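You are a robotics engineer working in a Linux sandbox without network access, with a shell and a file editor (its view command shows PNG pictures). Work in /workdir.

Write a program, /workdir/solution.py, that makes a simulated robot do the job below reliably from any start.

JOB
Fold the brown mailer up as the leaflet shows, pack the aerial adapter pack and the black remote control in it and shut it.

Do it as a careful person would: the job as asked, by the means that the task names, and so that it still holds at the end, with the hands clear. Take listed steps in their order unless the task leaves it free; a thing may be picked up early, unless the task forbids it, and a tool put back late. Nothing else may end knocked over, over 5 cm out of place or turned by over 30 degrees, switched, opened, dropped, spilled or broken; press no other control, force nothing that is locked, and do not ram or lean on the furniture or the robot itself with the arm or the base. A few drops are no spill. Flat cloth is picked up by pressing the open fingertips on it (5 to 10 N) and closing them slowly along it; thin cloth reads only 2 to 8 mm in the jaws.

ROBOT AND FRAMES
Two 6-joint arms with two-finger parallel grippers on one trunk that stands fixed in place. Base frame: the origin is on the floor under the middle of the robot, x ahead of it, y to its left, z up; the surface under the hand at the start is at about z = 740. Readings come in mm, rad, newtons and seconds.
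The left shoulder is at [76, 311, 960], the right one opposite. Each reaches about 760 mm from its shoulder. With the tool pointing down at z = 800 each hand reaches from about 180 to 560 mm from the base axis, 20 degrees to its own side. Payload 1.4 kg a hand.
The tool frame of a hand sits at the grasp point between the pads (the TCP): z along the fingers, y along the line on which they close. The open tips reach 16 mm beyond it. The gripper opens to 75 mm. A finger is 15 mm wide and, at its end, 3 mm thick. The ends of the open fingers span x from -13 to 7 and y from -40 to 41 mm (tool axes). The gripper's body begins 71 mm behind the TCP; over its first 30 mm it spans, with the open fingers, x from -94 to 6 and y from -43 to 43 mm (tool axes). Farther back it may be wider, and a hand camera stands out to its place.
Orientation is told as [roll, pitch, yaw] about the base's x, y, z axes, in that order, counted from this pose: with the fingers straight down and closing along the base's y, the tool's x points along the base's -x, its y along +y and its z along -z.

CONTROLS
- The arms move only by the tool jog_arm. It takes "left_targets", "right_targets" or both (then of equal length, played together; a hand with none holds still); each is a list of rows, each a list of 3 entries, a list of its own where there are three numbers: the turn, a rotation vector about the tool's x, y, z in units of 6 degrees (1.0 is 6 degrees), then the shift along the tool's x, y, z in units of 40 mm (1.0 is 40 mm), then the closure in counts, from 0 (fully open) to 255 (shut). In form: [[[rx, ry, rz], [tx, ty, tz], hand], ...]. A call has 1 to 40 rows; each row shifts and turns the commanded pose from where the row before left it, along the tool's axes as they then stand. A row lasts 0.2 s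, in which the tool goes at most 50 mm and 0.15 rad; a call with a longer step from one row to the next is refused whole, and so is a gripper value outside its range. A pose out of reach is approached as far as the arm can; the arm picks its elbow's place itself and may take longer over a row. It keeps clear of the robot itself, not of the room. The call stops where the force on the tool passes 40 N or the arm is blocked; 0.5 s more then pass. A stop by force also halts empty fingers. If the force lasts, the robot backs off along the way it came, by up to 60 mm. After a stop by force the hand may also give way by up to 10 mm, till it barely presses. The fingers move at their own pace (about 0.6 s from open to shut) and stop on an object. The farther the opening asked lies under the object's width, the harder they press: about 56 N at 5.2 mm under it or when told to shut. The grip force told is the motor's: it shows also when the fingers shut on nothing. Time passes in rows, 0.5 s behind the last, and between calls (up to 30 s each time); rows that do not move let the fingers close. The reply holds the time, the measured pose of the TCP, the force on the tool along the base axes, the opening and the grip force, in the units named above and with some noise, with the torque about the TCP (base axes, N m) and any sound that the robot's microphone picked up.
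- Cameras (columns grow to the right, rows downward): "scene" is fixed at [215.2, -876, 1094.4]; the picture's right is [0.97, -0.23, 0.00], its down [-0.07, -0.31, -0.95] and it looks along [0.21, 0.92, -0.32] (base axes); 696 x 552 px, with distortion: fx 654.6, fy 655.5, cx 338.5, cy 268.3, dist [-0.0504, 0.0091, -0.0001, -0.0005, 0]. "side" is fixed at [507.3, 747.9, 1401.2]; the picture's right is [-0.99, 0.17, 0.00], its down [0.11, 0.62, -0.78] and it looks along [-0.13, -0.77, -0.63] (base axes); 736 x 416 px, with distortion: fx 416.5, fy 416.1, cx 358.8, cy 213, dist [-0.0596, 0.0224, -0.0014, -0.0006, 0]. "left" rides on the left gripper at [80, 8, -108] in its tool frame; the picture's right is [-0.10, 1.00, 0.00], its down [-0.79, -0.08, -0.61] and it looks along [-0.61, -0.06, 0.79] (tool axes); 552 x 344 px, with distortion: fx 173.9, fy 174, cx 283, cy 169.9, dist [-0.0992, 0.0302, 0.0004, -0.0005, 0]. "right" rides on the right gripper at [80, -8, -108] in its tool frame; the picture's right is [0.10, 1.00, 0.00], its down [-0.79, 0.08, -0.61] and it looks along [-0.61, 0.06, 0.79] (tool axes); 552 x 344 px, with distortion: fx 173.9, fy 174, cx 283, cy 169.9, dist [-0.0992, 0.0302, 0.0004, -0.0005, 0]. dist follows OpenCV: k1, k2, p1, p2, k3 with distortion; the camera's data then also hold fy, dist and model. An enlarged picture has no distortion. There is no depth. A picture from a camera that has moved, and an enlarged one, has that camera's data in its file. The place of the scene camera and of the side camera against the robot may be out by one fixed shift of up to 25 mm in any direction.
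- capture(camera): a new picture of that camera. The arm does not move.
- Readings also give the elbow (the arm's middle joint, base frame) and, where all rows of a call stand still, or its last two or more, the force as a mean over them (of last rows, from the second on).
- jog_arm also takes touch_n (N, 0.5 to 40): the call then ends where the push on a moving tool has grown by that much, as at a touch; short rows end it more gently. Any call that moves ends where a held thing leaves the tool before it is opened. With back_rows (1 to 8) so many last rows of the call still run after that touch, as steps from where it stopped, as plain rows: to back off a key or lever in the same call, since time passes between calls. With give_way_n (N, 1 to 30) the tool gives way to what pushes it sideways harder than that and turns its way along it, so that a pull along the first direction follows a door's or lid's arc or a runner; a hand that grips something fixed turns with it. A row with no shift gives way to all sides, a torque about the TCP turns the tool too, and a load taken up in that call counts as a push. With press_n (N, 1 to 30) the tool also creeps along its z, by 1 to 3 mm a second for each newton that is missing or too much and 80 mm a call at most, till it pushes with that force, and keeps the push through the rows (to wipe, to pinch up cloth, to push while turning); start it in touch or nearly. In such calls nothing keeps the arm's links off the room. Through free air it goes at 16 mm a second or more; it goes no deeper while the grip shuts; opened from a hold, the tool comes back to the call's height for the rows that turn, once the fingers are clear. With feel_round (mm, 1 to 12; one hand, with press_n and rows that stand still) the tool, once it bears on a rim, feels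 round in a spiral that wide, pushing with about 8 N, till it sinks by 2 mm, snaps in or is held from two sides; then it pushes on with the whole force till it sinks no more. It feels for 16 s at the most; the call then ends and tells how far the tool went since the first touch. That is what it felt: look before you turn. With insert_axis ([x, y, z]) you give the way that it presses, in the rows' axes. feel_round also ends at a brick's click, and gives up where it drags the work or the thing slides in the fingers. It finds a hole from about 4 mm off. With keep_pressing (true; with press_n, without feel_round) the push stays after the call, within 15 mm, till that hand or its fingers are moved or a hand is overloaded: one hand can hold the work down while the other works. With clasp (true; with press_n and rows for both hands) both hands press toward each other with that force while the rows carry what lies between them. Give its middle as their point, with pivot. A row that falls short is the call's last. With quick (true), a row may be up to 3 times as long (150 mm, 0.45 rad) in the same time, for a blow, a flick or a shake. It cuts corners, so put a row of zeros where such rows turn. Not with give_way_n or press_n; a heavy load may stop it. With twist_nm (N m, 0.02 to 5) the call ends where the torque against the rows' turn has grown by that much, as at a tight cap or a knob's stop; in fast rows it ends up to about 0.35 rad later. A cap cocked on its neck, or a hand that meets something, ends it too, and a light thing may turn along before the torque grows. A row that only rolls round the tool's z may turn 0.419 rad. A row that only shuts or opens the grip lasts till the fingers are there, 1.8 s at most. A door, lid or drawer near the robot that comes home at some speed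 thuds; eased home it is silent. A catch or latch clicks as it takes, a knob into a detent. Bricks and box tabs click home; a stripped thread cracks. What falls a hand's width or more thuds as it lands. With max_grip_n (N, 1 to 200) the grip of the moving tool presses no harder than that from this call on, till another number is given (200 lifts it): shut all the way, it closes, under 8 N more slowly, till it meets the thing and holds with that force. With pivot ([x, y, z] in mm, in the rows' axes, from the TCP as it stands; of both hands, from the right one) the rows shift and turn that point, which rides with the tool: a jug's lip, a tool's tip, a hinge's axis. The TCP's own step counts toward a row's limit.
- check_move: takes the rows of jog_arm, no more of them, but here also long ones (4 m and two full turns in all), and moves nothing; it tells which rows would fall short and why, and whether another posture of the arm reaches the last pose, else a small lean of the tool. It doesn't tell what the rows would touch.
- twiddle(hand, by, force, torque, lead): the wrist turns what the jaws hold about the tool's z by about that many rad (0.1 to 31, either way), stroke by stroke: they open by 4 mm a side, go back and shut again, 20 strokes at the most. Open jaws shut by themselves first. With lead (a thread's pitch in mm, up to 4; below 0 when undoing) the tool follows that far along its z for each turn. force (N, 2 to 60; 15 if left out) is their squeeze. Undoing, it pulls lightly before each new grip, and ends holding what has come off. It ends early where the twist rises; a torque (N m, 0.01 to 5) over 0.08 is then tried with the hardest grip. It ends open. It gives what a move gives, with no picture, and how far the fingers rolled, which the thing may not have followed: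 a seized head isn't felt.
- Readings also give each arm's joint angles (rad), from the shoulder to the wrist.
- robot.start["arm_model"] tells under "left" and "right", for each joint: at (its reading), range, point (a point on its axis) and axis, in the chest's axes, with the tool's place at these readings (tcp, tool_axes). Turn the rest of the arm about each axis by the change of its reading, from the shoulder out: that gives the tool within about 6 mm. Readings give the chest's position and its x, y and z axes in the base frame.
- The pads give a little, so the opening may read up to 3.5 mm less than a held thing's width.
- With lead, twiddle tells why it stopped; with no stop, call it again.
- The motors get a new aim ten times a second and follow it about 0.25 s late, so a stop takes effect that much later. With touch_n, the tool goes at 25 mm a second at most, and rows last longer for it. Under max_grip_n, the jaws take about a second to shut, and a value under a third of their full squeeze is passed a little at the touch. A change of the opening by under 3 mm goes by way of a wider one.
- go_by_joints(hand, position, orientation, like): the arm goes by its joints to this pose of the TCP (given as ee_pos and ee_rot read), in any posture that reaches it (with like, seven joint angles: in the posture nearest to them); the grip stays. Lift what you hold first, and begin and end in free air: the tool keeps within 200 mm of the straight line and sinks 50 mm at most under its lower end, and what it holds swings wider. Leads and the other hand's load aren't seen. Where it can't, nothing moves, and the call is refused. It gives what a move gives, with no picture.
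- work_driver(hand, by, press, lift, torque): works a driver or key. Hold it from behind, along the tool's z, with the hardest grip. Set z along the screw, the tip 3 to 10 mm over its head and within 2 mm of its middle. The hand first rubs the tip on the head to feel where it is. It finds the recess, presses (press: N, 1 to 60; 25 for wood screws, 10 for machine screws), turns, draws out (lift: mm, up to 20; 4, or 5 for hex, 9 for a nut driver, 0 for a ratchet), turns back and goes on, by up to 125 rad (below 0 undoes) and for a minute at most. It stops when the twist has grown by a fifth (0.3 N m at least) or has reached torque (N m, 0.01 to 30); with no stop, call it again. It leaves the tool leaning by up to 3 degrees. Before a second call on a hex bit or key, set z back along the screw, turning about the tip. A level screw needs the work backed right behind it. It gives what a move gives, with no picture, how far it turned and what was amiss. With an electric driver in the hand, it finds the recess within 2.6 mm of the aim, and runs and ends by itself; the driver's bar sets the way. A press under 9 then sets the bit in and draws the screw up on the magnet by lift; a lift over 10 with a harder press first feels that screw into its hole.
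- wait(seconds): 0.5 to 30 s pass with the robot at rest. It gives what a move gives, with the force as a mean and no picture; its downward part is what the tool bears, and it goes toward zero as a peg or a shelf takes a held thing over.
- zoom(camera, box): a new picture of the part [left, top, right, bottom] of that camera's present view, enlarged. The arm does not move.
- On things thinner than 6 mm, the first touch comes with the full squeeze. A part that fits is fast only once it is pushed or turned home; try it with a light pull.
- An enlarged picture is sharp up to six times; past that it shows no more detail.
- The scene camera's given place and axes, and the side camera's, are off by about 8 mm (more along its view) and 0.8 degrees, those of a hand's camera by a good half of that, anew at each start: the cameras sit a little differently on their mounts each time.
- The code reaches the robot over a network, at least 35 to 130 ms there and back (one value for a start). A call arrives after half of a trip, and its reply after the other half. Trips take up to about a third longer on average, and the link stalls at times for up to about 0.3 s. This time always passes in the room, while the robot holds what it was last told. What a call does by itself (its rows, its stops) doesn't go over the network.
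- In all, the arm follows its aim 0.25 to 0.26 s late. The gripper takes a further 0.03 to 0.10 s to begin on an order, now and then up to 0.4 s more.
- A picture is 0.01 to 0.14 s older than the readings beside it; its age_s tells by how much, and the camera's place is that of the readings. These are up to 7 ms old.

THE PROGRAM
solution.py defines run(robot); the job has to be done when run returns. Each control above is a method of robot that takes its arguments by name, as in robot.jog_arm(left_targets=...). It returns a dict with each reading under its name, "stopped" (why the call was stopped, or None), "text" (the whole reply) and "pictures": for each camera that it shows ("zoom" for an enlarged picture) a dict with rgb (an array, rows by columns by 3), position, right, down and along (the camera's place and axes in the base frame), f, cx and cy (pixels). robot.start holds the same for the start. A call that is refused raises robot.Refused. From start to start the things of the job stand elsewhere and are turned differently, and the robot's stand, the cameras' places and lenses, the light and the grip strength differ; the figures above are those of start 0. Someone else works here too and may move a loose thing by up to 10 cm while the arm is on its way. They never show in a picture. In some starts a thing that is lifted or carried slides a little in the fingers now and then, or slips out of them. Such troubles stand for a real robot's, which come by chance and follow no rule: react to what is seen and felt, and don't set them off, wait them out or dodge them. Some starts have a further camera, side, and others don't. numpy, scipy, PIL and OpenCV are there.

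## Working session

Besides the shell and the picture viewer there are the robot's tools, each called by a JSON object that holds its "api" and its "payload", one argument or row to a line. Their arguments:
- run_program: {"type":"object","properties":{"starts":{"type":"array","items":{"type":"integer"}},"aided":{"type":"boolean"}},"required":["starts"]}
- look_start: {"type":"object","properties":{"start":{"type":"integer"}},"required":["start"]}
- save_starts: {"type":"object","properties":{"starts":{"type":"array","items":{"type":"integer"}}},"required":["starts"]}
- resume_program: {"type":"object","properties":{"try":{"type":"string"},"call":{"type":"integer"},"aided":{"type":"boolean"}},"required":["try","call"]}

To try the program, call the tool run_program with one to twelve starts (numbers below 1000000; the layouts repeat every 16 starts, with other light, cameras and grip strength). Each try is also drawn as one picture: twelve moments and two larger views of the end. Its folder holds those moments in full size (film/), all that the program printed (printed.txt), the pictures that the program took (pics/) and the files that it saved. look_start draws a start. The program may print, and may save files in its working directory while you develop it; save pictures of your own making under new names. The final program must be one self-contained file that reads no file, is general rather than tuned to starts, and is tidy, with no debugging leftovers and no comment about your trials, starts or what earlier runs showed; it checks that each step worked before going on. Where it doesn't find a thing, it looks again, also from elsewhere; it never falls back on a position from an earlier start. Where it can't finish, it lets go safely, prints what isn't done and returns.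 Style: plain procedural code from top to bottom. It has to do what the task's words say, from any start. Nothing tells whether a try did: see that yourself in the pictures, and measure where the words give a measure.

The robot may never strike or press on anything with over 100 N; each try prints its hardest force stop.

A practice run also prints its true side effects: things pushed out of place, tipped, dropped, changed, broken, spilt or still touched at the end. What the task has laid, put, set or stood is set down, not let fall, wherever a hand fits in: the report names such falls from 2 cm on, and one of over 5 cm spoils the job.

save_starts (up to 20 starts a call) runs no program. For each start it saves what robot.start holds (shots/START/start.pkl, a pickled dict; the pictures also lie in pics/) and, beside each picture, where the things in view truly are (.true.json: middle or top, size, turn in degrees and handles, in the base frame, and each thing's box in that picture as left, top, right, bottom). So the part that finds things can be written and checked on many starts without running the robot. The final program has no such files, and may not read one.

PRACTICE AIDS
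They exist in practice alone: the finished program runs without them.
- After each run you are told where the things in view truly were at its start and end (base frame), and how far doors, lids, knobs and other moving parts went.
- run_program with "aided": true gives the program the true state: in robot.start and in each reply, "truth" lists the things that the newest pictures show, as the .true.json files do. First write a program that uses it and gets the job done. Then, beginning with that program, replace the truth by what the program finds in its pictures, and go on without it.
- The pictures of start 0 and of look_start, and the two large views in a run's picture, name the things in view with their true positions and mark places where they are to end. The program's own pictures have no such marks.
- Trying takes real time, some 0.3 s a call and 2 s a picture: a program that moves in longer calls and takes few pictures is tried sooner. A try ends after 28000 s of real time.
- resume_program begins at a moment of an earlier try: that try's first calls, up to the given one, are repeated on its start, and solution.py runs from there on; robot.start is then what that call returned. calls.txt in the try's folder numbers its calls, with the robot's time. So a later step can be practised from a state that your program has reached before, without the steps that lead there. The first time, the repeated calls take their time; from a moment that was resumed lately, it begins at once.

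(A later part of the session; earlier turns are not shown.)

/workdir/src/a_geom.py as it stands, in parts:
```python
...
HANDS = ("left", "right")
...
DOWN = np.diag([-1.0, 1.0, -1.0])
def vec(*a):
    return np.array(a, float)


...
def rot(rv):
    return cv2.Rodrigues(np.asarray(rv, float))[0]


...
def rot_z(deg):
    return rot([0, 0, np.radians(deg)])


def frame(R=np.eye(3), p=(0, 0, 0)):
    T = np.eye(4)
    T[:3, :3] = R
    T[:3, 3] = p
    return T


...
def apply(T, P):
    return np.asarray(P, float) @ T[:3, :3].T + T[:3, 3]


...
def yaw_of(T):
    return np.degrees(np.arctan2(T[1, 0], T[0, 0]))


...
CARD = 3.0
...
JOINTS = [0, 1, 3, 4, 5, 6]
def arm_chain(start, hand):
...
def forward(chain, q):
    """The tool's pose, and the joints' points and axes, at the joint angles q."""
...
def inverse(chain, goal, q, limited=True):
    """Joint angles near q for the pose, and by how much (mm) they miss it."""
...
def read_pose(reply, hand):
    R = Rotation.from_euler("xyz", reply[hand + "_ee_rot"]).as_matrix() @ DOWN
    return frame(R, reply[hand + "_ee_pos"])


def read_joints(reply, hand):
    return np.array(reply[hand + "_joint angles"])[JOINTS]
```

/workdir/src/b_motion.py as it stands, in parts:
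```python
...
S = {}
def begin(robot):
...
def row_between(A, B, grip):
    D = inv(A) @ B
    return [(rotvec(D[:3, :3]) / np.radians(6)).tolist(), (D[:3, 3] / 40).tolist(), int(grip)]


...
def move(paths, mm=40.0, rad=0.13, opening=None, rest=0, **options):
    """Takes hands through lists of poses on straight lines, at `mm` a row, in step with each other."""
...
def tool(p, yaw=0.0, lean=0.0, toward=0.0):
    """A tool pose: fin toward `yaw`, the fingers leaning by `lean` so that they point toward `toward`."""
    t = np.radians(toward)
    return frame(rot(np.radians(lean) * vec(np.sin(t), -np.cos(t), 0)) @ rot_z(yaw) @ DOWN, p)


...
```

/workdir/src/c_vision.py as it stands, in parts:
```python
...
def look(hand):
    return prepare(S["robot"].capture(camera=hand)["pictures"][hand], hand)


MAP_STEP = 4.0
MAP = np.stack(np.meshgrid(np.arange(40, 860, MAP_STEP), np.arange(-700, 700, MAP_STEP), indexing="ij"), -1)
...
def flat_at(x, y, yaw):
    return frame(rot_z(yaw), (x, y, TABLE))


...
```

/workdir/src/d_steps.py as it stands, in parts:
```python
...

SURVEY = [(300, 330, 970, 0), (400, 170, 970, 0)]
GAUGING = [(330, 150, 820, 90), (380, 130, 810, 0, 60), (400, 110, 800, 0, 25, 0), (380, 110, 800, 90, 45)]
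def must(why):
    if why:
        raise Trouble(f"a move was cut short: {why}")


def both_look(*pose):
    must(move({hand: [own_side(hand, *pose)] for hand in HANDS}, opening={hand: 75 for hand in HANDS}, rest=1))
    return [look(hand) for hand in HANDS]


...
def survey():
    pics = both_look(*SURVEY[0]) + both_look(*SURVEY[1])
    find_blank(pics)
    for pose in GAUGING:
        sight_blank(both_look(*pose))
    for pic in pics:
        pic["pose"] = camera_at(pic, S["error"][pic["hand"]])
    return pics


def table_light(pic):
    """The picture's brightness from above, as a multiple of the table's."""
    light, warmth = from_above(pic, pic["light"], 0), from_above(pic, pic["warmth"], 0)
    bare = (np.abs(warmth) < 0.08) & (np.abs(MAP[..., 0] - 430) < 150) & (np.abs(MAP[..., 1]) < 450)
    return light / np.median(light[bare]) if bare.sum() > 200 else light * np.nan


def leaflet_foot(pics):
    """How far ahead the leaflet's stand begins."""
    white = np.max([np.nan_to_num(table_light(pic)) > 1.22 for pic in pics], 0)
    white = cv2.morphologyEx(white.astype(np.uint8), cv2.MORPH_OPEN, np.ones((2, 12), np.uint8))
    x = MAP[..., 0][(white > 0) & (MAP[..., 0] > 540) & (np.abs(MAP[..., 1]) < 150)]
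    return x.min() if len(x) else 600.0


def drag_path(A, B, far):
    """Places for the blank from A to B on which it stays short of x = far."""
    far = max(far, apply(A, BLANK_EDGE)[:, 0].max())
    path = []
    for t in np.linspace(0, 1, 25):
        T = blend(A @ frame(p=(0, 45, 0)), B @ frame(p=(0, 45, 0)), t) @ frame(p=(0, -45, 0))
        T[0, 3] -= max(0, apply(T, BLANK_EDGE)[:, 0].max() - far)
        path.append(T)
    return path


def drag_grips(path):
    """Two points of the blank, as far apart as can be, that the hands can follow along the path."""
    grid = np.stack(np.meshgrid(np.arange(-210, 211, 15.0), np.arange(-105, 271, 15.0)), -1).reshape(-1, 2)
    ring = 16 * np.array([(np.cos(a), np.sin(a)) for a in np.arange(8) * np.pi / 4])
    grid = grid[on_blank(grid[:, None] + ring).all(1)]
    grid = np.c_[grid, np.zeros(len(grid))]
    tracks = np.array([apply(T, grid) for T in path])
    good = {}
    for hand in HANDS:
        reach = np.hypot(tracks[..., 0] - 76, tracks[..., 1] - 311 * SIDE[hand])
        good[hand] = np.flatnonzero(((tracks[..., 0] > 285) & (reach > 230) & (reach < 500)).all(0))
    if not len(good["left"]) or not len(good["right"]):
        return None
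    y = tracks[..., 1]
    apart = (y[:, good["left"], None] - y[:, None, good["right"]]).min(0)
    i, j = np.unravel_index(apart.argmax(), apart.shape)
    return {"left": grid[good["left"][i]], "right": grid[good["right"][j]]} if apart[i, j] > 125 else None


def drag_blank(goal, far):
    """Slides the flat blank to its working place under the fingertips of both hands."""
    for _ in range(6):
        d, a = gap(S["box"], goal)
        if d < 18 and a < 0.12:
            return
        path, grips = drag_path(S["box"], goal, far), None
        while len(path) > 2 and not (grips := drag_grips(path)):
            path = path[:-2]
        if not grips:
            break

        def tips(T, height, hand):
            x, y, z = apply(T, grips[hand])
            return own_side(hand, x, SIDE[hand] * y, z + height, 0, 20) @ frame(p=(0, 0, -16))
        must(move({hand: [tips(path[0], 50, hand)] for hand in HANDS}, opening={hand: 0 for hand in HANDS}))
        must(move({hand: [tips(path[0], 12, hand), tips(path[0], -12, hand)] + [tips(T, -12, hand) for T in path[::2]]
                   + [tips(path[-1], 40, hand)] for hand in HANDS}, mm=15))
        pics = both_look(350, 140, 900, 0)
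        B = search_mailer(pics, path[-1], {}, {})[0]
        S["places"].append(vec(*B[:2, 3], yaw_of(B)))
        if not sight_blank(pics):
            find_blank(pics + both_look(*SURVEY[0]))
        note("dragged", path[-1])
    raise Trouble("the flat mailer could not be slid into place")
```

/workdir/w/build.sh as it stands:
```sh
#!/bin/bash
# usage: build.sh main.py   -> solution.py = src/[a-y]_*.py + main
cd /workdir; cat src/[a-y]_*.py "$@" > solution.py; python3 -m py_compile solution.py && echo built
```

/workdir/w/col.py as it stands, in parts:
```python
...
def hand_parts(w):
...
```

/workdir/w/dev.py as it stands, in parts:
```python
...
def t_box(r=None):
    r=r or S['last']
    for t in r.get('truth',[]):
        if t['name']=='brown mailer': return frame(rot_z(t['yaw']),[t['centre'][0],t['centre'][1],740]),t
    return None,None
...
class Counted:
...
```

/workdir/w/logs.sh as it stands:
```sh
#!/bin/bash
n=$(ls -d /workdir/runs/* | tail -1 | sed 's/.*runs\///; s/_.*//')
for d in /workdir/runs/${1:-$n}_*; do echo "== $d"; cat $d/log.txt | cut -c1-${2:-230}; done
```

View /workdir/w/m.png

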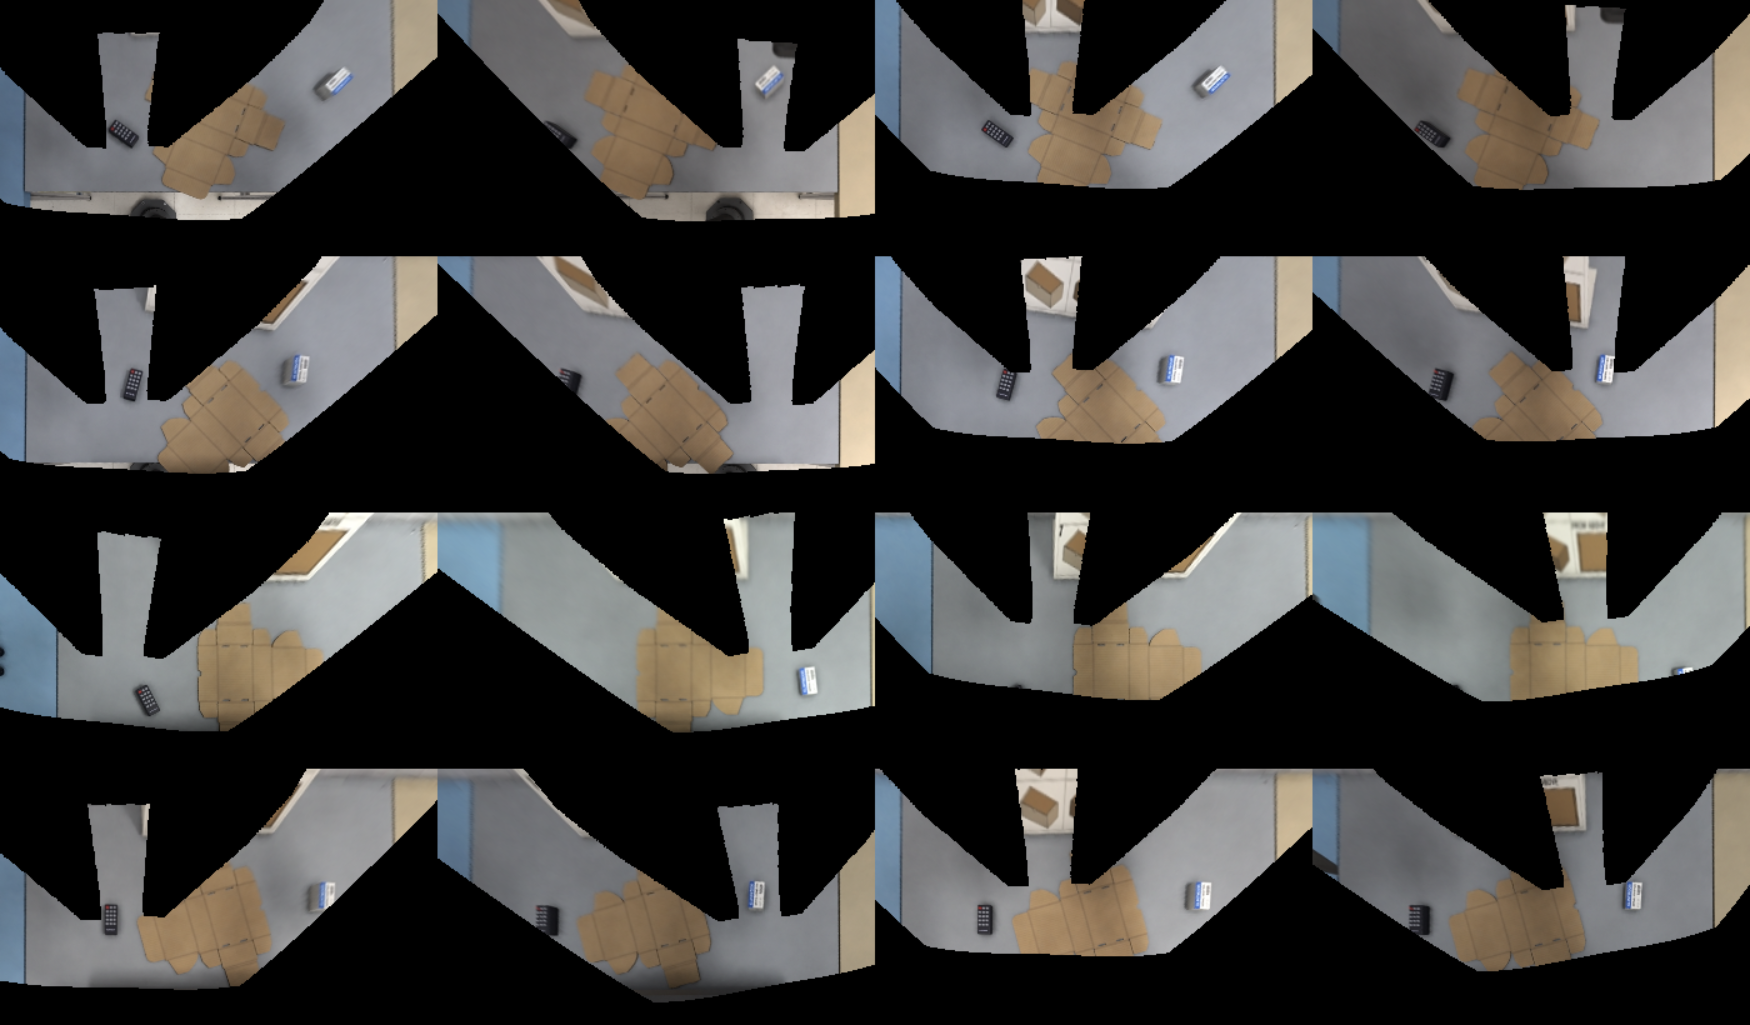

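```bash
cd /workdir && python3 - <<'E'
p='src/d_steps.py';s=open(p).read()
s=s.replace('SURVEY = [(300, 330, 970, 0), (400, 170, 970, 0)]','SURVEY = [(300, 330, 970, 0), (400, 170, 970, 0), (410, 135, 940, 90)]')
s=s.replace("    pics = both_look(*SURVEY[0]) + both_look(*SURVEY[1])\n","    pics = [pic for pose in SURVEY for pic in both_look(*pose)]\n")
a=s.index('def leaflet_foot');b=s.index('def drag_path')
s=s[:a]+'''def leaflet_foot(pics):
    """How far ahead the leaflet's stand begins."""
    white = np.max([np.nan_to_num(table_light(pic)) > 1.18 for pic in pics], 0)
    white &= (MAP[..., 0] > 540) & (np.abs(MAP[..., 1]) < 200)
    white = cv2.morphologyEx(white.astype(np.uint8), cv2.MORPH_OPEN, np.ones((2, 5), np.uint8))
    parts = cv2.connectedComponentsWithStats(white)[2][1:]
    feet = [MAP[top, 0, 0] for _, top, width, height, _ in parts if max(width, height) * MAP_STEP > 120]
    return min(feet, default=600.0)


'''+s[b:]
open(p,'w').write(s)
E
cat > w/mock.py <<'E'
# offline dry run: kinematics only.  usage: exec after col.py
from scipy.spatial import cKDTree
class Mock:
    class Refused(Exception): pass
    def __init__(s,start):
        s.start=start;s.r=dict(start);s.t=0;s.rows=0
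        s.ch={h:arm_chain(start,h) for h in HANDS};s.T={h:read_pose(start,h) for h in HANDS};s.q={h:read_joints(start,h) for h in HANDS};s.w={h:75. for h in HANDS}
        s.pts={};s.worst={};s.trace=[];s.hold={}
    def P(s,h):
        w=round(s.w[h]/10)*10
        if w not in s.pts: s.pts[w]=np.vstack(list(hand_parts(w).values()))[::5]
        return apply(s.T[h],s.pts[w])
    def low(s,k,v):
        s.worst[k]=min(s.worst.get(k,1e9),round(float(v)))
    def jog_arm(s,left_targets=None,right_targets=None,**o):
        R={h:r for h,r in (('left',left_targets),('right',right_targets)) if r}
        n={len(r) for r in R.values()};assert len(n)==1 and max(n)<=40
        for i in range(max(n)):
            for h,r in R.items():
                rv,t,g=r[i];rv=np.radians(6)*np.array(rv);t=40*np.array(t)
                assert np.linalg.norm(t)<=50.01 and np.linalg.norm(rv)<=0.1501,(h,t,rv)
                s.T[h]=s.T[h]@frame(rot(rv),t);s.w[h]=max(s.hold.get(h,0),75*(1-g/255))
                s.q[h],m=inverse(s.ch[h],s.T[h],s.q[h]);s.low('miss',-m)
                s.low('joint_'+h[0],np.degrees(np.minimum(s.q[h]-s.ch[h]['range'][:,0],s.ch[h]['range'][:,1]-s.q[h])).min())
                P=s.P(h);s.low('minx',min(P[:,0].min(),forward(s.ch[h],s.q[h])[1][3:5,0].min()));s.low('-maxx',-P[:,0].max())
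                B_=apply(s.T[h],[(x,y,z) for x in (-94,6) for y in (-43,43) for z in (-92,-71)]+[(x,y,z) for x in (68,106) for y in(-22,22) for z in(-138,-102)]);s.low('bodyz',B_[:,2].min()-740)
            if np.linalg.norm(s.T['left'][:3,3]-s.T['right'][:3,3])<400: s.low('gap',cKDTree(s.P('left')).query(s.P('right'))[0].min())
            s.t+=.2;s.trace.append({h:(s.T[h].copy(),s.w[h]) for h in HANDS})
        s.t+=.6
        return s.reply()
    def wait(s,seconds): s.t+=seconds;return s.reply()
    def reply(s):
        r=dict(s.r,stopped=None,time_s=s.t,text='')
        for h in HANDS:
            r[h+'_ee_pos']=s.T[h][:3,3].copy();r[h+'_ee_rot']=Rotation.from_matrix(s.T[h][:3,:3]@DOWN).as_euler('xyz')
            q=np.zeros(7);q[JOINTS]=s.q[h];r[h+'_joint angles']=q;r[h+'_width']=s.w[h]
        return r
    def capture(s,camera): return {'pictures':{camera:s.start['pictures'][camera]}}
def mock(n=15):
    m=Mock(pickle.load(open(f'/workdir/shots/{n}/start.pkl','rb')));begin(m);S['box']=t_box(m.start)[0];S['places']=[vec(*S['box'][:2,3],yaw_of(S['box']))];return m
def note(t,want=None):
    m=S['robot'];print('  ',t,f't={m.t:.0f}',m.worst);m.worst={}
def say(*a): print(*a)
def snap(*a,**k): pass
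def mark(n): pass
def look(h): return None
E
cat > w/t5.py <<'E'
exec(open('/workdir/w/col.py').read());exec(open('/workdir/w/mock.py').read())
def search_mailer(p,B,a,r): return B,a
def sight_blank(p): S['box']=flat_at(*S['places'][-1]);return 1
for n in range(16):
    m=mock(n)
    for p in SURVEY+GAUGING: both_look(*p)
    if n==0: note('survey')
    m.worst={};foot=650;s=1 if S['box'][1,1]>0 else -1
    print(n,S['places'][0])
    try: drag_blank(flat_at(min(400,foot-250),-83*s,90*s-90),foot-20)
    except Trouble as e: print('   TROUBLE',e)
E
python3 w/t5.py
```

```text
Traceback (most recent call last):
  File "/workdir/w/t5.py", line 5, in <module>
    m=mock(n)
  File "<string>", line 40, in mock
TypeError: 'NoneType' object is not subscriptable
```

```bash
cd /workdir && python3 - <<'E'
p='w/mock.py';s=open(p).read()
s=s.replace("S['box']=t_box(m.start)[0];","S['box']=t_box({'truth':things(n)})[0];")
s+='''def things(n):
    import json
    return [t for f in glob.glob(f'/workdir/shots/{n}/pics/*.true.json') for t in json.load(open(f))['things']]
'''
open(p,'w').write(s)
E
python3 w/t5.py
```

```text
   survey t=18 {'miss': 0, 'joint_l': 7, 'minx': 161, '-maxx': -516, 'bodyz': 57, 'joint_r': 7, 'gap': 71}
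0 [388.  44. 121.]
   dragged t=31 {'miss': 0, 'joint_l': 26, 'minx': 182, '-maxx': -599, 'bodyz': 55, 'joint_r': 26, 'gap': 148}
1 [410. -27. -64.]
   dragged t=31 {'miss': 0, 'joint_l': 15, 'minx': 189, '-maxx': -633, 'bodyz': 55, 'joint_r': 26, 'gap': 148}
2 [319.  28. -71.]
   dragged t=31 {'miss': 0, 'joint_l': 14, 'minx': 214, '-maxx': -635, 'bodyz': 55, 'joint_r': 18, 'gap': 148}
3 [461. -92. 106.]
   dragged t=32 {'miss': 0, 'joint_l': 26, 'minx': 189, '-maxx': -599, 'bodyz': 55, 'joint_r': 26, 'gap': 148}
4 [ 427.    4. -137.]
   TROUBLE the right hand does not reach [ 557. -229.  805.]
5 [462. -77. 151.]
   dragged t=31 {'miss': 0, 'joint_l': 26, 'minx': 244, '-maxx': -573, 'bodyz': 55, 'joint_r': 26, 'gap': 148}
6 [ 345.  -54. -180.]
   dragged t=29 {'miss': 0, 'joint_l': 26, 'minx': 244, '-maxx': -614, 'bodyz': 55, 'joint_r': 26, 'gap': 148}
7 [ 383.   13. -144.]
   dragged t=29 {'miss': 0, 'joint_l': 26, 'minx': 244, '-maxx': -627, 'bodyz': 55, 'joint_r': 19, 'gap': 148}
8 [386. -33.  15.]
   dragged t=28 {'miss': 0, 'joint_l': 26, 'minx': 185, '-maxx': -464, 'bodyz': 55, 'joint_r': 26, 'gap': 148}
9 [336. -96. -43.]
   dragged t=29 {'miss': 0, 'joint_l': 26, 'minx': 233, '-maxx': -584, 'bodyz': 55, 'joint_r': 26, 'gap': 148}
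10 [457. -85. -66.]
   dragged t=30 {'miss': 0, 'joint_l': 26, 'minx': 189, '-maxx': -591, 'bodyz': 55, 'joint_r': 26, 'gap': 113}
11 [510.   5.  68.]
   dragged t=31 {'miss': 0, 'joint_l': 26, 'minx': 189, '-maxx': -620, 'bodyz': 55, 'joint_r': 21, 'gap': 148}
12 [ 396.  -84. -135.]
   TROUBLE the right hand does not reach [ 555. -291.  805.]
13 [ 414.  -37. -101.]
   TROUBLE the right hand does not reach [ 556. -177.  805.]
14 [355. -57.  44.]
   dragged t=31 {'miss': 0, 'joint_l': 26, 'minx': 189, '-maxx': -599, 'bodyz': 55, 'joint_r': 26, 'gap': 148}
15 [297. -20. -88.]
   dragged t=31 {'miss': 0, 'joint_l': 26, 'minx': 180, '-maxx': -599, 'bodyz': 55, 'joint_r': 26, 'gap': 141}
```

```bash
cd /workdir && sed -i 's/(reach < 500))/(reach < 470) \& (tracks[..., 0] < far - 70))/; s/def drag_grips(path):/def drag_grips(path, far):/; s/drag_grips(path))/drag_grips(path, far))/' src/d_steps.py && python3 w/t5.py | grep -v survey | cut -c1-120 | paste - - | cut -c1-150; cat w/e3.py w/e4.py; cat runs/013*/printed.txt | cut -c1-220 | head -40
```

```text
0 [388.  44. 121.]	   dragged t=31 {'miss': 0, 'joint_l': 26, 'minx': 179, '-maxx': -569, 'bodyz': 55, 'joint_r': 26, 'gap': 148}
1 [410. -27. -64.]	   dragged t=31 {'miss': 0, 'joint_l': 26, 'minx': 189, '-maxx': -606, 'bodyz': 55, 'joint_r': 26, 'gap': 148}
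2 [319.  28. -71.]	   dragged t=31 {'miss': 0, 'joint_l': 26, 'minx': 186, '-maxx': -584, 'bodyz': 55, 'joint_r': 26, 'gap': 148}
3 [461. -92. 106.]	   dragged t=31 {'miss': 0, 'joint_l': 26, 'minx': 189, '-maxx': -584, 'bodyz': 55, 'joint_r': 26, 'gap': 133}
4 [ 427.    4. -137.]	   dragged t=31 {'miss': 0, 'joint_l': 26, 'minx': 234, '-maxx': -620, 'bodyz': 55, 'joint_r': 21, 'gap': 148}
5 [462. -77. 151.]	   dragged t=31 {'miss': 0, 'joint_l': 26, 'minx': 234, '-maxx': -554, 'bodyz': 55, 'joint_r': 26, 'gap': 148}
6 [ 345.  -54. -180.]	   dragged t=29 {'miss': 0, 'joint_l': 26, 'minx': 244, '-maxx': -599, 'bodyz': 55, 'joint_r': 26, 'gap': 148}
7 [ 383.   13. -144.]	   dragged t=29 {'miss': 0, 'joint_l': 26, 'minx': 244, '-maxx': -615, 'bodyz': 55, 'joint_r': 23, 'gap': 148}
8 [386. -33.  15.]	   dragged t=28 {'miss': 0, 'joint_l': 26, 'minx': 185, '-maxx': -464, 'bodyz': 55, 'joint_r': 26, 'gap': 148}
9 [336. -96. -43.]	   dragged t=29 {'miss': 0, 'joint_l': 26, 'minx': 233, '-maxx': -584, 'bodyz': 55, 'joint_r': 26, 'gap': 148}
10 [457. -85. -66.]	   dragged t=30 {'miss': 0, 'joint_l': 26, 'minx': 184, '-maxx': -609, 'bodyz': 55, 'joint_r': 26, 'gap': 123}
11 [510.   5.  68.]	   dragged t=31 {'miss': 0, 'joint_l': 26, 'minx': 189, '-maxx': -579, 'bodyz': 55, 'joint_r': 26, 'gap': 148}
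12 [ 396.  -84. -135.]	   TROUBLE the right hand does not reach [ 544. -302.  805.]
13 [ 414.  -37. -101.]	   dragged t=31 {'miss': 0, 'joint_l': 26, 'minx': 219, '-maxx': -614, 'bodyz': 55, 'joint_r': 26, 'gap': 133}
14 [355. -57.  44.]	   dragged t=31 {'miss': 0, 'joint_l': 26, 'minx': 189, '-maxx': -584, 'bodyz': 55, 'joint_r': 26, 'gap': 148}
15 [297. -20. -88.]	   dragged t=31 {'miss': 0, 'joint_l': 26, 'minx': 179, '-maxx': -584, 'bodyz': 55, 'joint_r': 26, 'gap': 141}
def run(robot):
    robot=Counted(robot);begin(robot);cal15()
    send({'left':steps(S['aim']['left'],tool([300,150,900],-60)),'right':steps(S['aim']['right'],tool([300,-220,900],45))},{'left':[255],'right':[counts(40)]})
    S['last0']=robot.capture(camera='right')
    pt=(0,-20,16);o=(90,50,180,pt)
    def pol(r,a): return (90+r*np.cos(np.radians(a)),90,1.5+r*np.sin(np.radians(a)))
    go(left=[tipat((-60,90,25),0,20,0),tipat((-60,90,-30),0,20,0)],right=[tipat((155,90,40),*o),tipat((152,90,15),*o)]);lg('hold')
    go(right=[tipat((150,90,-3),*o),tipat((128,90,-3),*o)]+[tipat(pol(38,a),*o) for a in range(10,71,10)]+[tipat(pol(34,80),*o)],mm=8);lg('ear',{'right':pt})
    mark('ear')
    H=(-30,50,40)
    go(left=[tipat((-60,90,30),0,20,0),tipat((-50,-5,30),*H),tipat((-50,-5,-30),*H)],right=[tipat((160,100,30),*o),tipat((160,100,10),90,55,180)],opens={'right':0});lg('hold2')
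    snap()
    go(right=[tipat((150,100,1),90,55,180),tipat((100,100,1),90,55,180),tipat((70,100,1),90,55,180)],mm=12);lg('wedge')
    snap()
    def push(a,u=70,r=45):
        lean=np.interp(a,[10,40,90,130],[55,70,70,45])
        return tipat((u,56.5+r*np.cos(np.radians(a))+6*np.sin(np.radians(a)),1.5+r*np.sin(np.radians(a))),90,lean,180)
    for A in ([10,20,30],[45,60],[75,90],[105,120,130]):
        go(right=[push(a) for a in A],mm=12);lg(f'a{A[-1]}');snap()
    mark('up')
    go(right=[push(a,85) for a in (115,100,85,70)],mm=12);lg('rel');snap()
    go(left=[tipat((-50,-5,30),*H),tipat((-190,0,40),*H),tipat((-190,0,25),90,0,0),tipat((-190,0,-35),90,0,0)],opens={'left':40});lg('hold3');snap()
    for A in ([80,95,110],[125,140],[155,165,175]):
        go(right=[push(a,np.interp(a,[95,125],[75,30])) for a in A],mm=12);lg(f'a{A[-1]}');snap()
    go(right=[push(a,np.interp(a,[95,125],[75,30])) for a in range(160,70,-15)]+[push(70,150)],mm=15);lg('rel');snap()
    mark('back')
def run(robot):
    robot=Counted(robot);begin(robot);data=[]
    def shots():
        raw={h:robot.capture(camera=h)['pictures'][h] for h in HANDS}
        data.append(({k:v for k,v in S['last'].items() if k!='pictures'},raw))
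    P=[(300,330,970,0,0,90),(400,170,970,0,0,90),(340,120,860,0,0,90),(330,150,820,90,0,90),(380,110,800,90,45,90),(380,130,810,0,60,90),(400,110,800,0,25,0),(330,150,820,-45,20,90),(400,150,810,120,15,90),(330,130,820,45,35,45)]
    for p in P:
        why=move({h:[frame(p=(0,-30,0))@own_side(h,*p)] for h in HANDS},rest=1)
        print(p,why,[np.round(read_pose(S['last'],h)[:3,3]-S['aim'][h][:3,3],1) for h in HANDS])
        shots()
    pickle.dump((data,robot.start,S['log']),open('cal.pkl','wb'))
hold t=5.6 L[-58  90   3]F[-6 -6 20]w0 R[140  91  31]F[0 0 0]w40 box[297, -20, 742],-88,0 
ear t=9.2 L[-59  90   3]F[-4 -5 19]w0 R[129  96  28]F[15  0  6]w40 box[297, -20, 742],-88,0 backE+=30
MARK ear call 4
hold2 t=12.1 [left hand out of reach, approached as far as the arm can: row 11 (row 11: the arm would meet the robot's body; short by 23.0 mm and 0.0 rad)] L[-49  -5  24]F[0 0 1]w0 R[159 101  12]F[-1  0 -1]w0 box[298, -1
wedge t=14.0 STOP stopped in row 6 (right hand): the force on the tool passed its limit at 40 N (the readings are from after the stop); the commanded pose is now the measured one L[-49  -5  24]F[ 0  0 -1]w0 R[127 103   5
a30 t=16.1 L[-49  -5  24]F[0 0 0]w0 R[ 74 100  20]F[ 0 -1  1]w0 box[288, 15, 745],-85,2 backE+=36
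a60 t=17.3 L[-49  -5  24]F[-1  0  0]w0 R[74 83 31]F[ 0  1 -1]w0 box[276, 18, 751],-87,4 backE+=35 outer-=2
a90 t=18.4 L[-49  -5  24]F[0 1 1]w0 R[74 61 37]F[ 0  1 -2]w0 box[261, 22, 754],-90,5 backE+=35 outer-=2
a130 t=20.1 L[-49  -5  24]F[0 0 0]w0 R[74 32 29]F[ 0 -1 -1]w0 box[241, 34, 751],-94,4 backE+=37 outer-=2
MARK up call 16
rel t=21.9 L[-49  -5  24]F[ 0  0 -1]w0 R[87 77 41]F[-1 -1  2]w0 box[245, 36, 742],-93,0 backE+=28
Traceback (most recent call last):
  File "solution.py", line 482, in run
    go(left=[tipat((-50,-5,30),*H),tipat((-190,0,40),*H),tipat((-190,0,25),90,0,0),tipat((-190,0,-35),90,0,0)],opens={'left':40});lg('hold3');snap()
    ~~^^^^^^^^^^^^^^^^^^^^^^^^^^^^^^^^^^^^^^^^^^^^^^^^^^^^^^^^^^^^^^^^^^^^^^^^^^^^^^^^^^^^^^^^^^^^^^^^^^^^^^^^^^^^^^^^^^^^^^^^^^^
  File "solution.py", line 446, in go
    return send({h:aims_for(h,out[h]) for h in paths},{h:[counts(o)] for h,o in (opens or {}).items()},**kw)
                   ~~~~~~~~^^^^^^^^^^
  File "solution.py", line 239, in aims_for
    raise Trouble(f"the {hand} hand does not reach {np.round(T[:3, 3])}")
<run_path>.Trouble: the left hand does not reach [282. 151. 788.]
```

```bash
cd /workdir && ls shots/*/pics/*side.png | tr '\n' ' '; sed -i 's/z + height, 0, 20) @/z + height, 0, 20, 45) @/' src/d_steps.py
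cat > src/e_fold.py <<'E'

# ---------------------------------------------------------------- folding
# Places and directions are in the mailer's frame here, mirrored in u while S["flip"] is -1.


def tip(p, yaw, lean, toward, opening=0):
    """The tool's pose with its fingertips at p; with an opening, the lower fingertip."""
    if S["flip"] < 0:
        p, yaw, toward = (-p[0], p[1], p[2]), 180 - yaw, 180 - toward
    R = tool((0, 0, 0), yaw, lean, toward)[:3, :3]
    return S["box"] @ frame(R, p - R @ vec(0, -np.sign(R[2, 1]) * opening / 2, 16))


def on_flap(hinge, out, r, angle, off=0.0):
    """The point r from a crease, `off` behind the flap that lay toward `out` and is turned up by `angle`."""
    a, d = np.radians(angle), rot_z(out)[:, 0]
    return vec(*hinge, CARD / 2) + d * (r * np.cos(a) + off * np.sin(a)) + vec(0, 0, r * np.sin(a) - off * np.cos(a))


def bend_edge_up(hand, hinge, out, length, yaw, angle):
    """Presses a fingertip against the edge of a flat flap and takes it up, so that it stays a little raised."""
    def at(p):
        return tip(p, yaw, 50, out + 180, 40)
    path = [at(on_flap(hinge, out, r, 0, down)) for r, down in ((length + 14, -14), (length + 10, 4.5), (length - 14, 4.5))]
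    path += [at(on_flap(hinge, out, length, a) - 15 * rot_z(out)[:, 0]) for a in np.linspace(12, angle, 4)]
    must(move({hand: path}, mm=9))
    note("edge up")
    must(move({hand: [at(on_flap(hinge, out, length + 22, angle - 5))]}, mm=15))


def fold_back_wall(folder, holder):
    must(move({holder: [tip((0, 190, 45), 0, 35, 90)], folder: [tip((0, 305, 45), 0, 50, -90, 40)]}, opening={holder: 0, folder: 40}))
    must(move({holder: [tip((0, 190, -25), 0, 35, 90)]}, mm=20))
    bend_edge_up(folder, (0, 229), 90, 56.3, 0, 48)
    note("tuck")
    must(move({holder: [tip((0, 190, 30), 0, 35, 90), tip((0, -20, 30), 0, 50, 90), tip((0, -20, -18), 0, 50, 90)],
               folder: [tip((0, 310, 40), 0, 55, -90), tip((0, 305, 20), 0, 55, -90), tip((0, 300, 7), 0, 55, -90)]}, mm=25, opening={folder: 0}))
    note("held")
    under = [(272, 7, 55), (258, 28, 68), (195, 85, 80), (140, 65, 78)]
    must(move({folder: [tip((0, v, w), 0, lean, -90) for v, w, lean in under]}, mm=15))
    note("under"); snap()

    def push(a):
        return tip(on_flap((0, 56.5), 90, 48, a, 5), 0, np.interp(a, (45, 90, 130, 172), (75, 68, 42, 12)), -90)
    must(move({folder: [push(a) for a in range(48, 129, 16)]}, mm=15))
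    note("128"); snap()
    must(move({holder: [tip((0, -25, 14), 0, 52, 90), tip((0, -190, 25), 0, 52, 90), tip((0, -230, 90), 0, 40, 90)]}))
    note("let go")
    must(move({folder: [push(a) for a in (142, 156, 170, 180)]}, mm=12, rest=1))
    note("flat"); snap()
    must(move({folder: [push(a) for a in range(160, 79, -16)] + [tip((0, 150, 70), 0, 60, -90)]}, mm=15))
    note("back"); snap()
E
cat > w/e6.py <<'E'
def run(robot):
    robot=Counted(robot);begin(robot)
    pics=survey();foot=leaflet_foot(pics);say('foot',foot);note('start')
    s=1 if S['box'][1,1]>0 else -1
    drag_blank(flat_at(min(400,foot-250),-83*s,90*s-90),foot-20)
    S['flip']=s;mark('placed')
    fold_back_wall(*HANDS[::s]);mark('back')
E
cat > w/t6.py <<'E'
exec(open('/workdir/w/col.py').read());exec(open('/workdir/w/mock.py').read())
for x0 in (350,400):
  for s in (1,-1):
    m=mock();S['box']=flat_at(x0,-83*s,90*s-90);S['flip']=s;print(x0,s)
    both_look(350,140,900,0)
    try: fold_back_wall(*HANDS[::s])
    except Trouble as e: print('   TROUBLE',e)
    if s==1 and x0==400: break
E
python3 w/t5.py | grep TROUBLE; python3 w/t6.py
```

```text
shots/0/pics/000_side.png shots/1/pics/000_side.png shots/10/pics/000_side.png shots/11/pics/000_side.png shots/12/pics/000_side.png shots/13/pics/000_side.png shots/14/pics/000_side.png shots/15/pics/000_side.png shots/2/pics/000_side.png shots/3/pics/000_side.png shots/4/pics/000_side.png shots/5/pics/000_side.png shots/6/pics/000_side.png shots/7/pics/000_side.png shots/8/pics/000_side.png shots/9/pics/000_side.png 350 1
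   edge up t=9 {'miss': 0, 'joint_l': 15, 'minx': 223, '-maxx': -444, 'bodyz': 22, 'joint_r': 21, 'gap': 49}
   tuck t=10 {'miss': 0, 'joint_l': 38, 'minx': 244, '-maxx': -444, 'bodyz': 85, 'gap': 61}
   held t=14 {'miss': 0, 'joint_l': 35, 'minx': 244, '-maxx': -444, 'bodyz': 5, 'joint_r': 39, 'gap': 110}
   under t=17 {'miss': 0, 'joint_l': 8, 'minx': 244, '-maxx': -444, 'bodyz': 21, 'gap': 177}
   128 t=20 {'miss': 0, 'joint_l': 16, 'minx': 244, '-maxx': -444, 'bodyz': 16, 'gap': 75}
   let go t=22 {'miss': 0, 'joint_r': 28, 'minx': 244, '-maxx': -444, 'bodyz': 34, 'gap': 59}
   flat t=24 {'miss': 0, 'joint_l': 47, 'minx': 244, '-maxx': -444, 'bodyz': 80, 'gap': 213}
   back t=28 {'miss': 0, 'joint_l': 28, 'minx': 244, '-maxx': -444, 'bodyz': 38, 'gap': 223}
350 -1
   edge up t=9 {'miss': 0, 'joint_l': 15, 'minx': 223, '-maxx': -444, 'bodyz': 22, 'joint_r': 21, 'gap': 51}
   tuck t=10 {'miss': 0, 'joint_r': 38, 'minx': 244, '-maxx': -444, 'bodyz': 85, 'gap': 62}
   held t=14 {'miss': 0, 'joint_l': 39, 'minx': 244, '-maxx': -444, 'bodyz': 5, 'joint_r': 35, 'gap': 110}
   under t=17 {'miss': 0, 'joint_r': 8, 'minx': 244, '-maxx': -444, 'bodyz': 21, 'gap': 177}
   128 t=20 {'miss': 0, 'joint_r': 16, 'minx': 244, '-maxx': -444, 'bodyz': 16, 'gap': 75}
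   let go t=22 {'miss': 0, 'joint_l': 28, 'minx': 244, '-maxx': -444, 'bodyz': 34, 'gap': 59}
   flat t=24 {'miss': 0, 'joint_r': 47, 'minx': 244, '-maxx': -444, 'bodyz': 80, 'gap': 212}
   back t=28 {'miss': 0, 'joint_r': 28, 'minx': 244, '-maxx': -444, 'bodyz': 38, 'gap': 222}
400 1
   edge up t=9 {'miss': 0, 'joint_l': 15, 'minx': 223, '-maxx': -494, 'bodyz': 22, 'joint_r': 21, 'gap': 49}
   tuck t=10 {'miss': 0, 'joint_l': 38, 'minx': 294, '-maxx': -494, 'bodyz': 85, 'gap': 61}
   held t=14 {'miss': 0, 'joint_l': 34, 'minx': 294, '-maxx': -494, 'bodyz': 5, 'joint_r': 39, 'gap': 110}
   under t=17 {'miss': 0, 'joint_l': 8, 'minx': 294, '-maxx': -494, 'bodyz': 21, 'gap': 177}
   128 t=20 {'miss': 0, 'joint_l': 15, 'minx': 294, '-maxx': -494, 'bodyz': 16, 'gap': 75}
   let go t=22 {'miss': 0, 'joint_r': 23, 'minx': 294, '-maxx': -494, 'bodyz': 34, 'gap': 59}
   flat t=24 {'miss': 0, 'joint_l': 37, 'minx': 294, '-maxx': -494, 'bodyz': 80, 'gap': 213}
   back t=28 {'miss': 0, 'joint_l': 27, 'minx': 294, '-maxx': -494, 'bodyz': 38, 'gap': 223}
```

```bash
cd /workdir && w/build.sh w/dev.py w/e6.py
```

```text
built
```

{"api": "run_program", "payload": {
  "starts": [15,0],
  "aided": true
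}}

```text
start 15: the program crashed; ended at 30 s after 23 calls; force stops 0; side effects: none; picture: runs/016_start15/film.png
truly, at the start (base frame, mm): brown mailer middle [297.0, -20.0, 741.0], turned -88.0 degrees; aerial adapter pack middle [283.0, -416.0, 750.0], turned 65.0 degrees; brown mailer inside top [301.0, -20.0, 743.0], turned -88.0 degrees; black remote control middle [354.0, 287.0, 749.0], turned -84.0 degrees; brown mailer right inner wall middle [306.0, -214.0, 741.0], turned to 0.0 degrees (shut 90.0, open 0.0); brown mailer right wall top middle [304.0, -179.0, 741.0], turned to 0.0 degrees (shut 90.0, open 0.0); brown mailer right outer wall middle [303.0, -145.0, 741.0], turned to -0.0 degrees (shut 90.0, open 0.0); brown mailer left outer wall middle [292.0, 105.0, 741.0], turned to -0.0 degrees (shut 90.0, open 0.0); brown mailer left wall top middle [290.0, 140.0, 741.0], turned to 0.0 degrees (shut 90.0, open 0.0); brown mailer right back ear middle [389.0, -131.0, 741.0], turned to 0.0 degrees (shut 90.0, open 0.0); brown mailer left back ear middle [379.0, 99.0, 741.0], turned to 0.0 degrees (shut 90.0, open 0.0); brown mailer left inner wall middle [289.0, 174.0, 741.0], turned to 0.0 degrees (shut 90.0, open 0.0); brown mailer right front ear middle [216.0, -138.0, 741.0], turned to -0.0 degrees (shut 90.0, open 0.0); brown mailer left front ear middle [206.0, 91.0, 741.0], turned to -0.0 degrees (shut 90.0, open 0.0); brown mailer back wall middle [385.0, -16.0, 741.0], turned to -0.0 degrees (shut 90.0, open 0.0); brown mailer left lid wing middle [467.0, 93.0, 741.0], turned to 0.0 degrees (shut 90.0, open 0.0)
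truly, at the end (base frame, mm): brown mailer middle [297.0, -20.0, 741.0], turned -88.0 degrees; aerial adapter pack middle [283.0, -416.0, 750.0], turned 65.0 degrees; brown mailer inside top [301.0, -20.0, 743.0], turned -88.0 degrees; black remote control middle [354.0, 287.0, 749.0], turned -84.0 degrees; brown mailer left lid wing middle [467.0, 93.0, 741.0], turned to 0.0 degrees (shut 90.0, open 0.0); brown mailer right outer wall middle [303.0, -145.0, 741.0], turned to -0.0 degrees (shut 90.0, open 0.0); brown mailer right wall top middle [304.0, -179.0, 741.0], turned to 0.0 degrees (shut 90.0, open 0.0); brown mailer right front ear middle [216.0, -138.0, 741.0], turned to -0.0 degrees (shut 90.0, open 0.0); brown mailer right inner wall middle [306.0, -214.0, 741.0], turned to 0.0 degrees (shut 90.0, open 0.0); brown mailer left back ear middle [379.0, 99.0, 741.0], turned to 0.0 degrees (shut 90.0, open 0.0); brown mailer lid middle [471.0, -12.0, 741.0], turned to -0.0 degrees (shut 90.0, open 0.0); brown mailer right back ear middle [389.0, -131.0, 741.0], turned to 0.0 degrees (shut 90.0, open 0.0); brown mailer tuck flap middle [554.0, -9.0, 741.0], turned to -0.0 degrees (shut 90.0, open 0.0); brown mailer back wall middle [385.0, -16.0, 741.0], turned to -0.0 degrees (shut 90.0, open 0.0); brown mailer front wall middle [210.0, -24.0, 741.0], turned to 0.0 degrees (shut 90.0, open 0.0); brown mailer left outer wall middle [292.0, 105.0, 741.0], turned to -0.0 degrees (shut 90.0, open 0.0)
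truly, parts that move: brown mailer right inner wall turns from 90 (shut) to 0 (open) degrees: 0 at the start, 0 to 0 on the way, 0 at the end; brown mailer right wall top turns from 90 (shut) to 0 (open) degrees: 0 at the start, 0 to 0 on the way, 0 at the end; brown mailer right outer wall turns from 90 (shut) to 0 (open) degrees: -0 at the start, -0 to -0 on the way, -0 at the end; brown mailer left outer wall turns from 90 (shut) to 0 (open) degrees: -0 at the start, -0 to -0 on the way, -0 at the end; brown mailer left wall top turns from 90 (shut) to 0 (open) degrees: 0 at the start, 0 to 0 on the way, 0 at the end; brown mailer right back ear turns from 90 (shut) to 0 (open) degrees: 0 at the start, 0 to 0 on the way, 0 at the end; brown mailer left back ear turns from 90 (shut) to 0 (open) degrees: 0 at the start, 0 to 0 on the way, 0 at the end; brown mailer left inner wall turns from 90 (shut) to 0 (open) degrees: 0 at the start, 0 to 0 on the way, 0 at the end
Traceback (most recent call last):
  File "solution.py", line 904, in run
    drag_blank(flat_at(min(400,foot-250),-83*s,90*s-90),foot-20)
    ~~~~~~~~~~^^^^^^^^^^^^^^^^^^^^^^^^^^^^^^^^^^^^^^^^^^^^^^^^^^
  File "solution.py", line 785, in drag_blank
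    must(move({hand: [tips(path[0], 12, hand), tips(path[0], -12, hand)] + [tips(T, -12, hand) for T in path[::2]]
    ~~~~^^^^^^^^^^^^^^^^^^^^^^^^^^^^^^^^^^^^^^^^^^^^^^^^^^^^^^^^^^^^^^^^^^^^^^^^^^^^^^^^^^^^^^^^^^^^^^^^^^^^^^^^^^
  File "solution.py", line 697, in must
    raise Trouble(f"a move was cut short: {why}")
<run_path>.Trouble: a move was cut short: row 3 (row 3: the arm would meet the robot's body; short by 5.0 mm and 0.0 rad)

start 0: the program crashed; ended at 30 s after 23 calls; force stops 0; side effects: none; picture: runs/016_start0/film.png
truly, at the start (base frame, mm): brown mailer middle [388.0, 44.0, 741.0], turned 121.0 degrees; aerial adapter pack middle [436.0, -421.0, 750.0], turned 39.0 degrees; brown mailer inside top [385.0, 42.0, 743.0], turned 121.0 degrees; black remote control middle [423.0, 341.0, 749.0], turned -9.0 degrees; brown mailer left lid wing middle [292.0, -136.0, 741.0], turned to 0.0 degrees (shut 90.0, open 0.0); brown mailer left back ear middle [373.0, -99.0, 741.0], turned to 0.0 degrees (shut 90.0, open 0.0); brown mailer left inner wall middle [488.0, -123.0, 741.0], turned to 0.0 degrees (shut 90.0, open 0.0); brown mailer left wall top middle [470.0, -93.0, 741.0], turned to 0.0 degrees (shut 90.0, open 0.0); brown mailer left outer wall middle [452.0, -63.0, 741.0], turned to -0.0 degrees (shut 90.0, open 0.0); brown mailer lid middle [238.0, -45.0, 741.0], turned to -0.0 degrees (shut 90.0, open 0.0); brown mailer back wall middle [313.0, -1.0, 741.0], turned to -0.0 degrees (shut 90.0, open 0.0); brown mailer tuck flap middle [167.0, -88.0, 741.0], turned to -0.0 degrees (shut 90.0, open 0.0); brown mailer left front ear middle [522.0, -10.0, 741.0], turned to -0.0 degrees (shut 90.0, open 0.0); brown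 mailer right inner wall middle [289.0, 211.0, 741.0], turned to 0.0 degrees (shut 90.0, open 0.0); brown mailer right lid wing middle [184.0, 45.0, 741.0], turned to 0.0 degrees (shut 90.0, open 0.0); brown mailer front wall middle [464.0, 89.0, 741.0], turned to 0.0 degrees (shut 90.0, open 0.0)
truly, at the end (base frame, mm): brown mailer middle [388.0, 44.0, 741.0], turned 121.0 degrees; aerial adapter pack middle [436.0, -421.0, 750.0], turned 39.0 degrees; brown mailer inside top [385.0, 42.0, 743.0], turned 121.0 degrees; black remote control middle [423.0, 341.0, 749.0], turned -9.0 degrees; brown mailer left lid wing middle [292.0, -136.0, 741.0], turned to 0.0 degrees (shut 90.0, open 0.0); brown mailer right front ear middle [404.0, 187.0, 741.0], turned to -0.0 degrees (shut 90.0, open 0.0); brown mailer front wall middle [464.0, 89.0, 741.0], turned to 0.0 degrees (shut 90.0, open 0.0); brown mailer left back ear middle [373.0, -99.0, 741.0], turned to 0.0 degrees (shut 90.0, open 0.0); brown mailer right outer wall middle [324.0, 151.0, 741.0], turned to -0.0 degrees (shut 90.0, open 0.0); brown mailer lid middle [238.0, -45.0, 741.0], turned to -0.0 degrees (shut 90.0, open 0.0); brown mailer right wall top middle [306.0, 181.0, 741.0], turned to 0.0 degrees (shut 90.0, open 0.0); brown mailer tuck flap middle [167.0, -88.0, 741.0], turned to -0.0 degrees (shut 90.0, open 0.0); brown mailer back wall middle [313.0, -1.0, 741.0], turned to -0.0 degrees (shut 90.0, open 0.0); brown mailer right inner wall middle [289.0, 211.0, 741.0], turned to 0.0 degrees (shut 90.0, open 0.0); brown mailer left front ear middle [522.0, -10.0, 741.0], turned to -0.0 degrees (shut 90.0, open 0.0); brown mailer right back ear middle [255.0, 98.0, 741.0], turned to 0.0 degrees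 (shut 90.0, open 0.0)
truly, parts that move: brown mailer left lid wing turns from 90 (shut) to 0 (open) degrees: 0 at the start, 0 to 0 on the way, 0 at the end; brown mailer left back ear turns from 90 (shut) to 0 (open) degrees: 0 at the start, 0 to 0 on the way, 0 at the end; brown mailer left inner wall turns from 90 (shut) to 0 (open) degrees: 0 at the start, 0 to 0 on the way, 0 at the end; brown mailer left wall top turns from 90 (shut) to 0 (open) degrees: 0 at the start, 0 to 0 on the way, 0 at the end; brown mailer left outer wall turns from 90 (shut) to 0 (open) degrees: -0 at the start, -0 to -0 on the way, -0 at the end; brown mailer lid turns from 90 (shut) to 0 (open) degrees: -0 at the start, -0 to -0 on the way, -0 at the end; brown mailer back wall turns from 90 (shut) to 0 (open) degrees: -0 at the start, -0 to -0 on the way, -0 at the end; brown mailer tuck flap turns from 90 (shut) to 0 (open) degrees: -0 at the start, -0 to -0 on the way, -0 at the end
Traceback (most recent call last):
  File "solution.py", line 904, in run
    drag_blank(flat_at(min(400,foot-250),-83*s,90*s-90),foot-20)
    ~~~~~~~~~~^^^^^^^^^^^^^^^^^^^^^^^^^^^^^^^^^^^^^^^^^^^^^^^^^^
  File "solution.py", line 785, in drag_blank
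    must(move({hand: [tips(path[0], 12, hand), tips(path[0], -12, hand)] + [tips(T, -12, hand) for T in path[::2]]
    ~~~~^^^^^^^^^^^^^^^^^^^^^^^^^^^^^^^^^^^^^^^^^^^^^^^^^^^^^^^^^^^^^^^^^^^^^^^^^^^^^^^^^^^^^^^^^^^^^^^^^^^^^^^^^^
  File "solution.py", line 697, in must
    raise Trouble(f"a move was cut short: {why}")
<run_path>.Trouble: a move was cut short: row 3 (row 3: the arm would meet the robot's body; short by 10.0 mm and 0.0 rad)
```

```bash
cd /workdir && w/logs.sh
```

```text
== /workdir/runs/016_start0
foot 620.0
start t=24 L[51 -24 50]F[1 1 0]w75 R[-117  78  49]F[0 0 0]w75 off1,-2,1,z0,t0 
== /workdir/runs/016_start15
foot 636.0
start t=24 L[-113  86  48]F[-1 -1 1]w75 R[81 80 49]F[0 1 0]w75 off1,0,-0,z0,t0 
```

```bash
cd /workdir && cat >> w/dev.py <<'E'
def run(robot):
    import traceback
    try: main(robot)
    except Exception as e:
        say(traceback.format_exc()[-700:])
        try: note('fail');snap()
        except Exception: pass
    pickle.dump(S.get('log'),open('moves.pkl','wb'))
E
sed -i 's/^def run(robot):/def main(robot):/' w/e6.py
cat > w/e7.py <<'E'
def main(robot):
    robot=Counted(robot);begin(robot);S['box']=flat_at(0,0,0)
    move({'left':[tool((330,480,950))],'right':[tool((380,-150,850))]})
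    out=[];rng=np.random.default_rng(0)
    for i in range(170):
        y=rng.uniform(-420,80);z=rng.choice([735,760,800,860,930]);lean=rng.choice([0,20,40,60]);toward=rng.choice([0,45,90,90,135]);yaw=rng.choice([-45,0,0,45,90,135])
        if z<790 and lean>50: lean=50
        P=[tool((x,y,z),yaw,lean,toward) for x in np.arange(420,120,-8.)]
        A=S['aim']['right'];rows=[]
        for T in P: rows.append(row_between(A,T,0));A=T
        try: r=robot.check_move(right_targets=rows)
        except robot.Refused as e: r={'text':'REF '+str(e)}
        out.append((y,z,yaw,lean,toward,r['text']))
    pickle.dump((out,robot.start['arm_model']),open('probe.pkl','wb'))
    for o in out[:4]: say(o)
E
w/build.sh w/dev.py w/e7.py
```

```text
built
```

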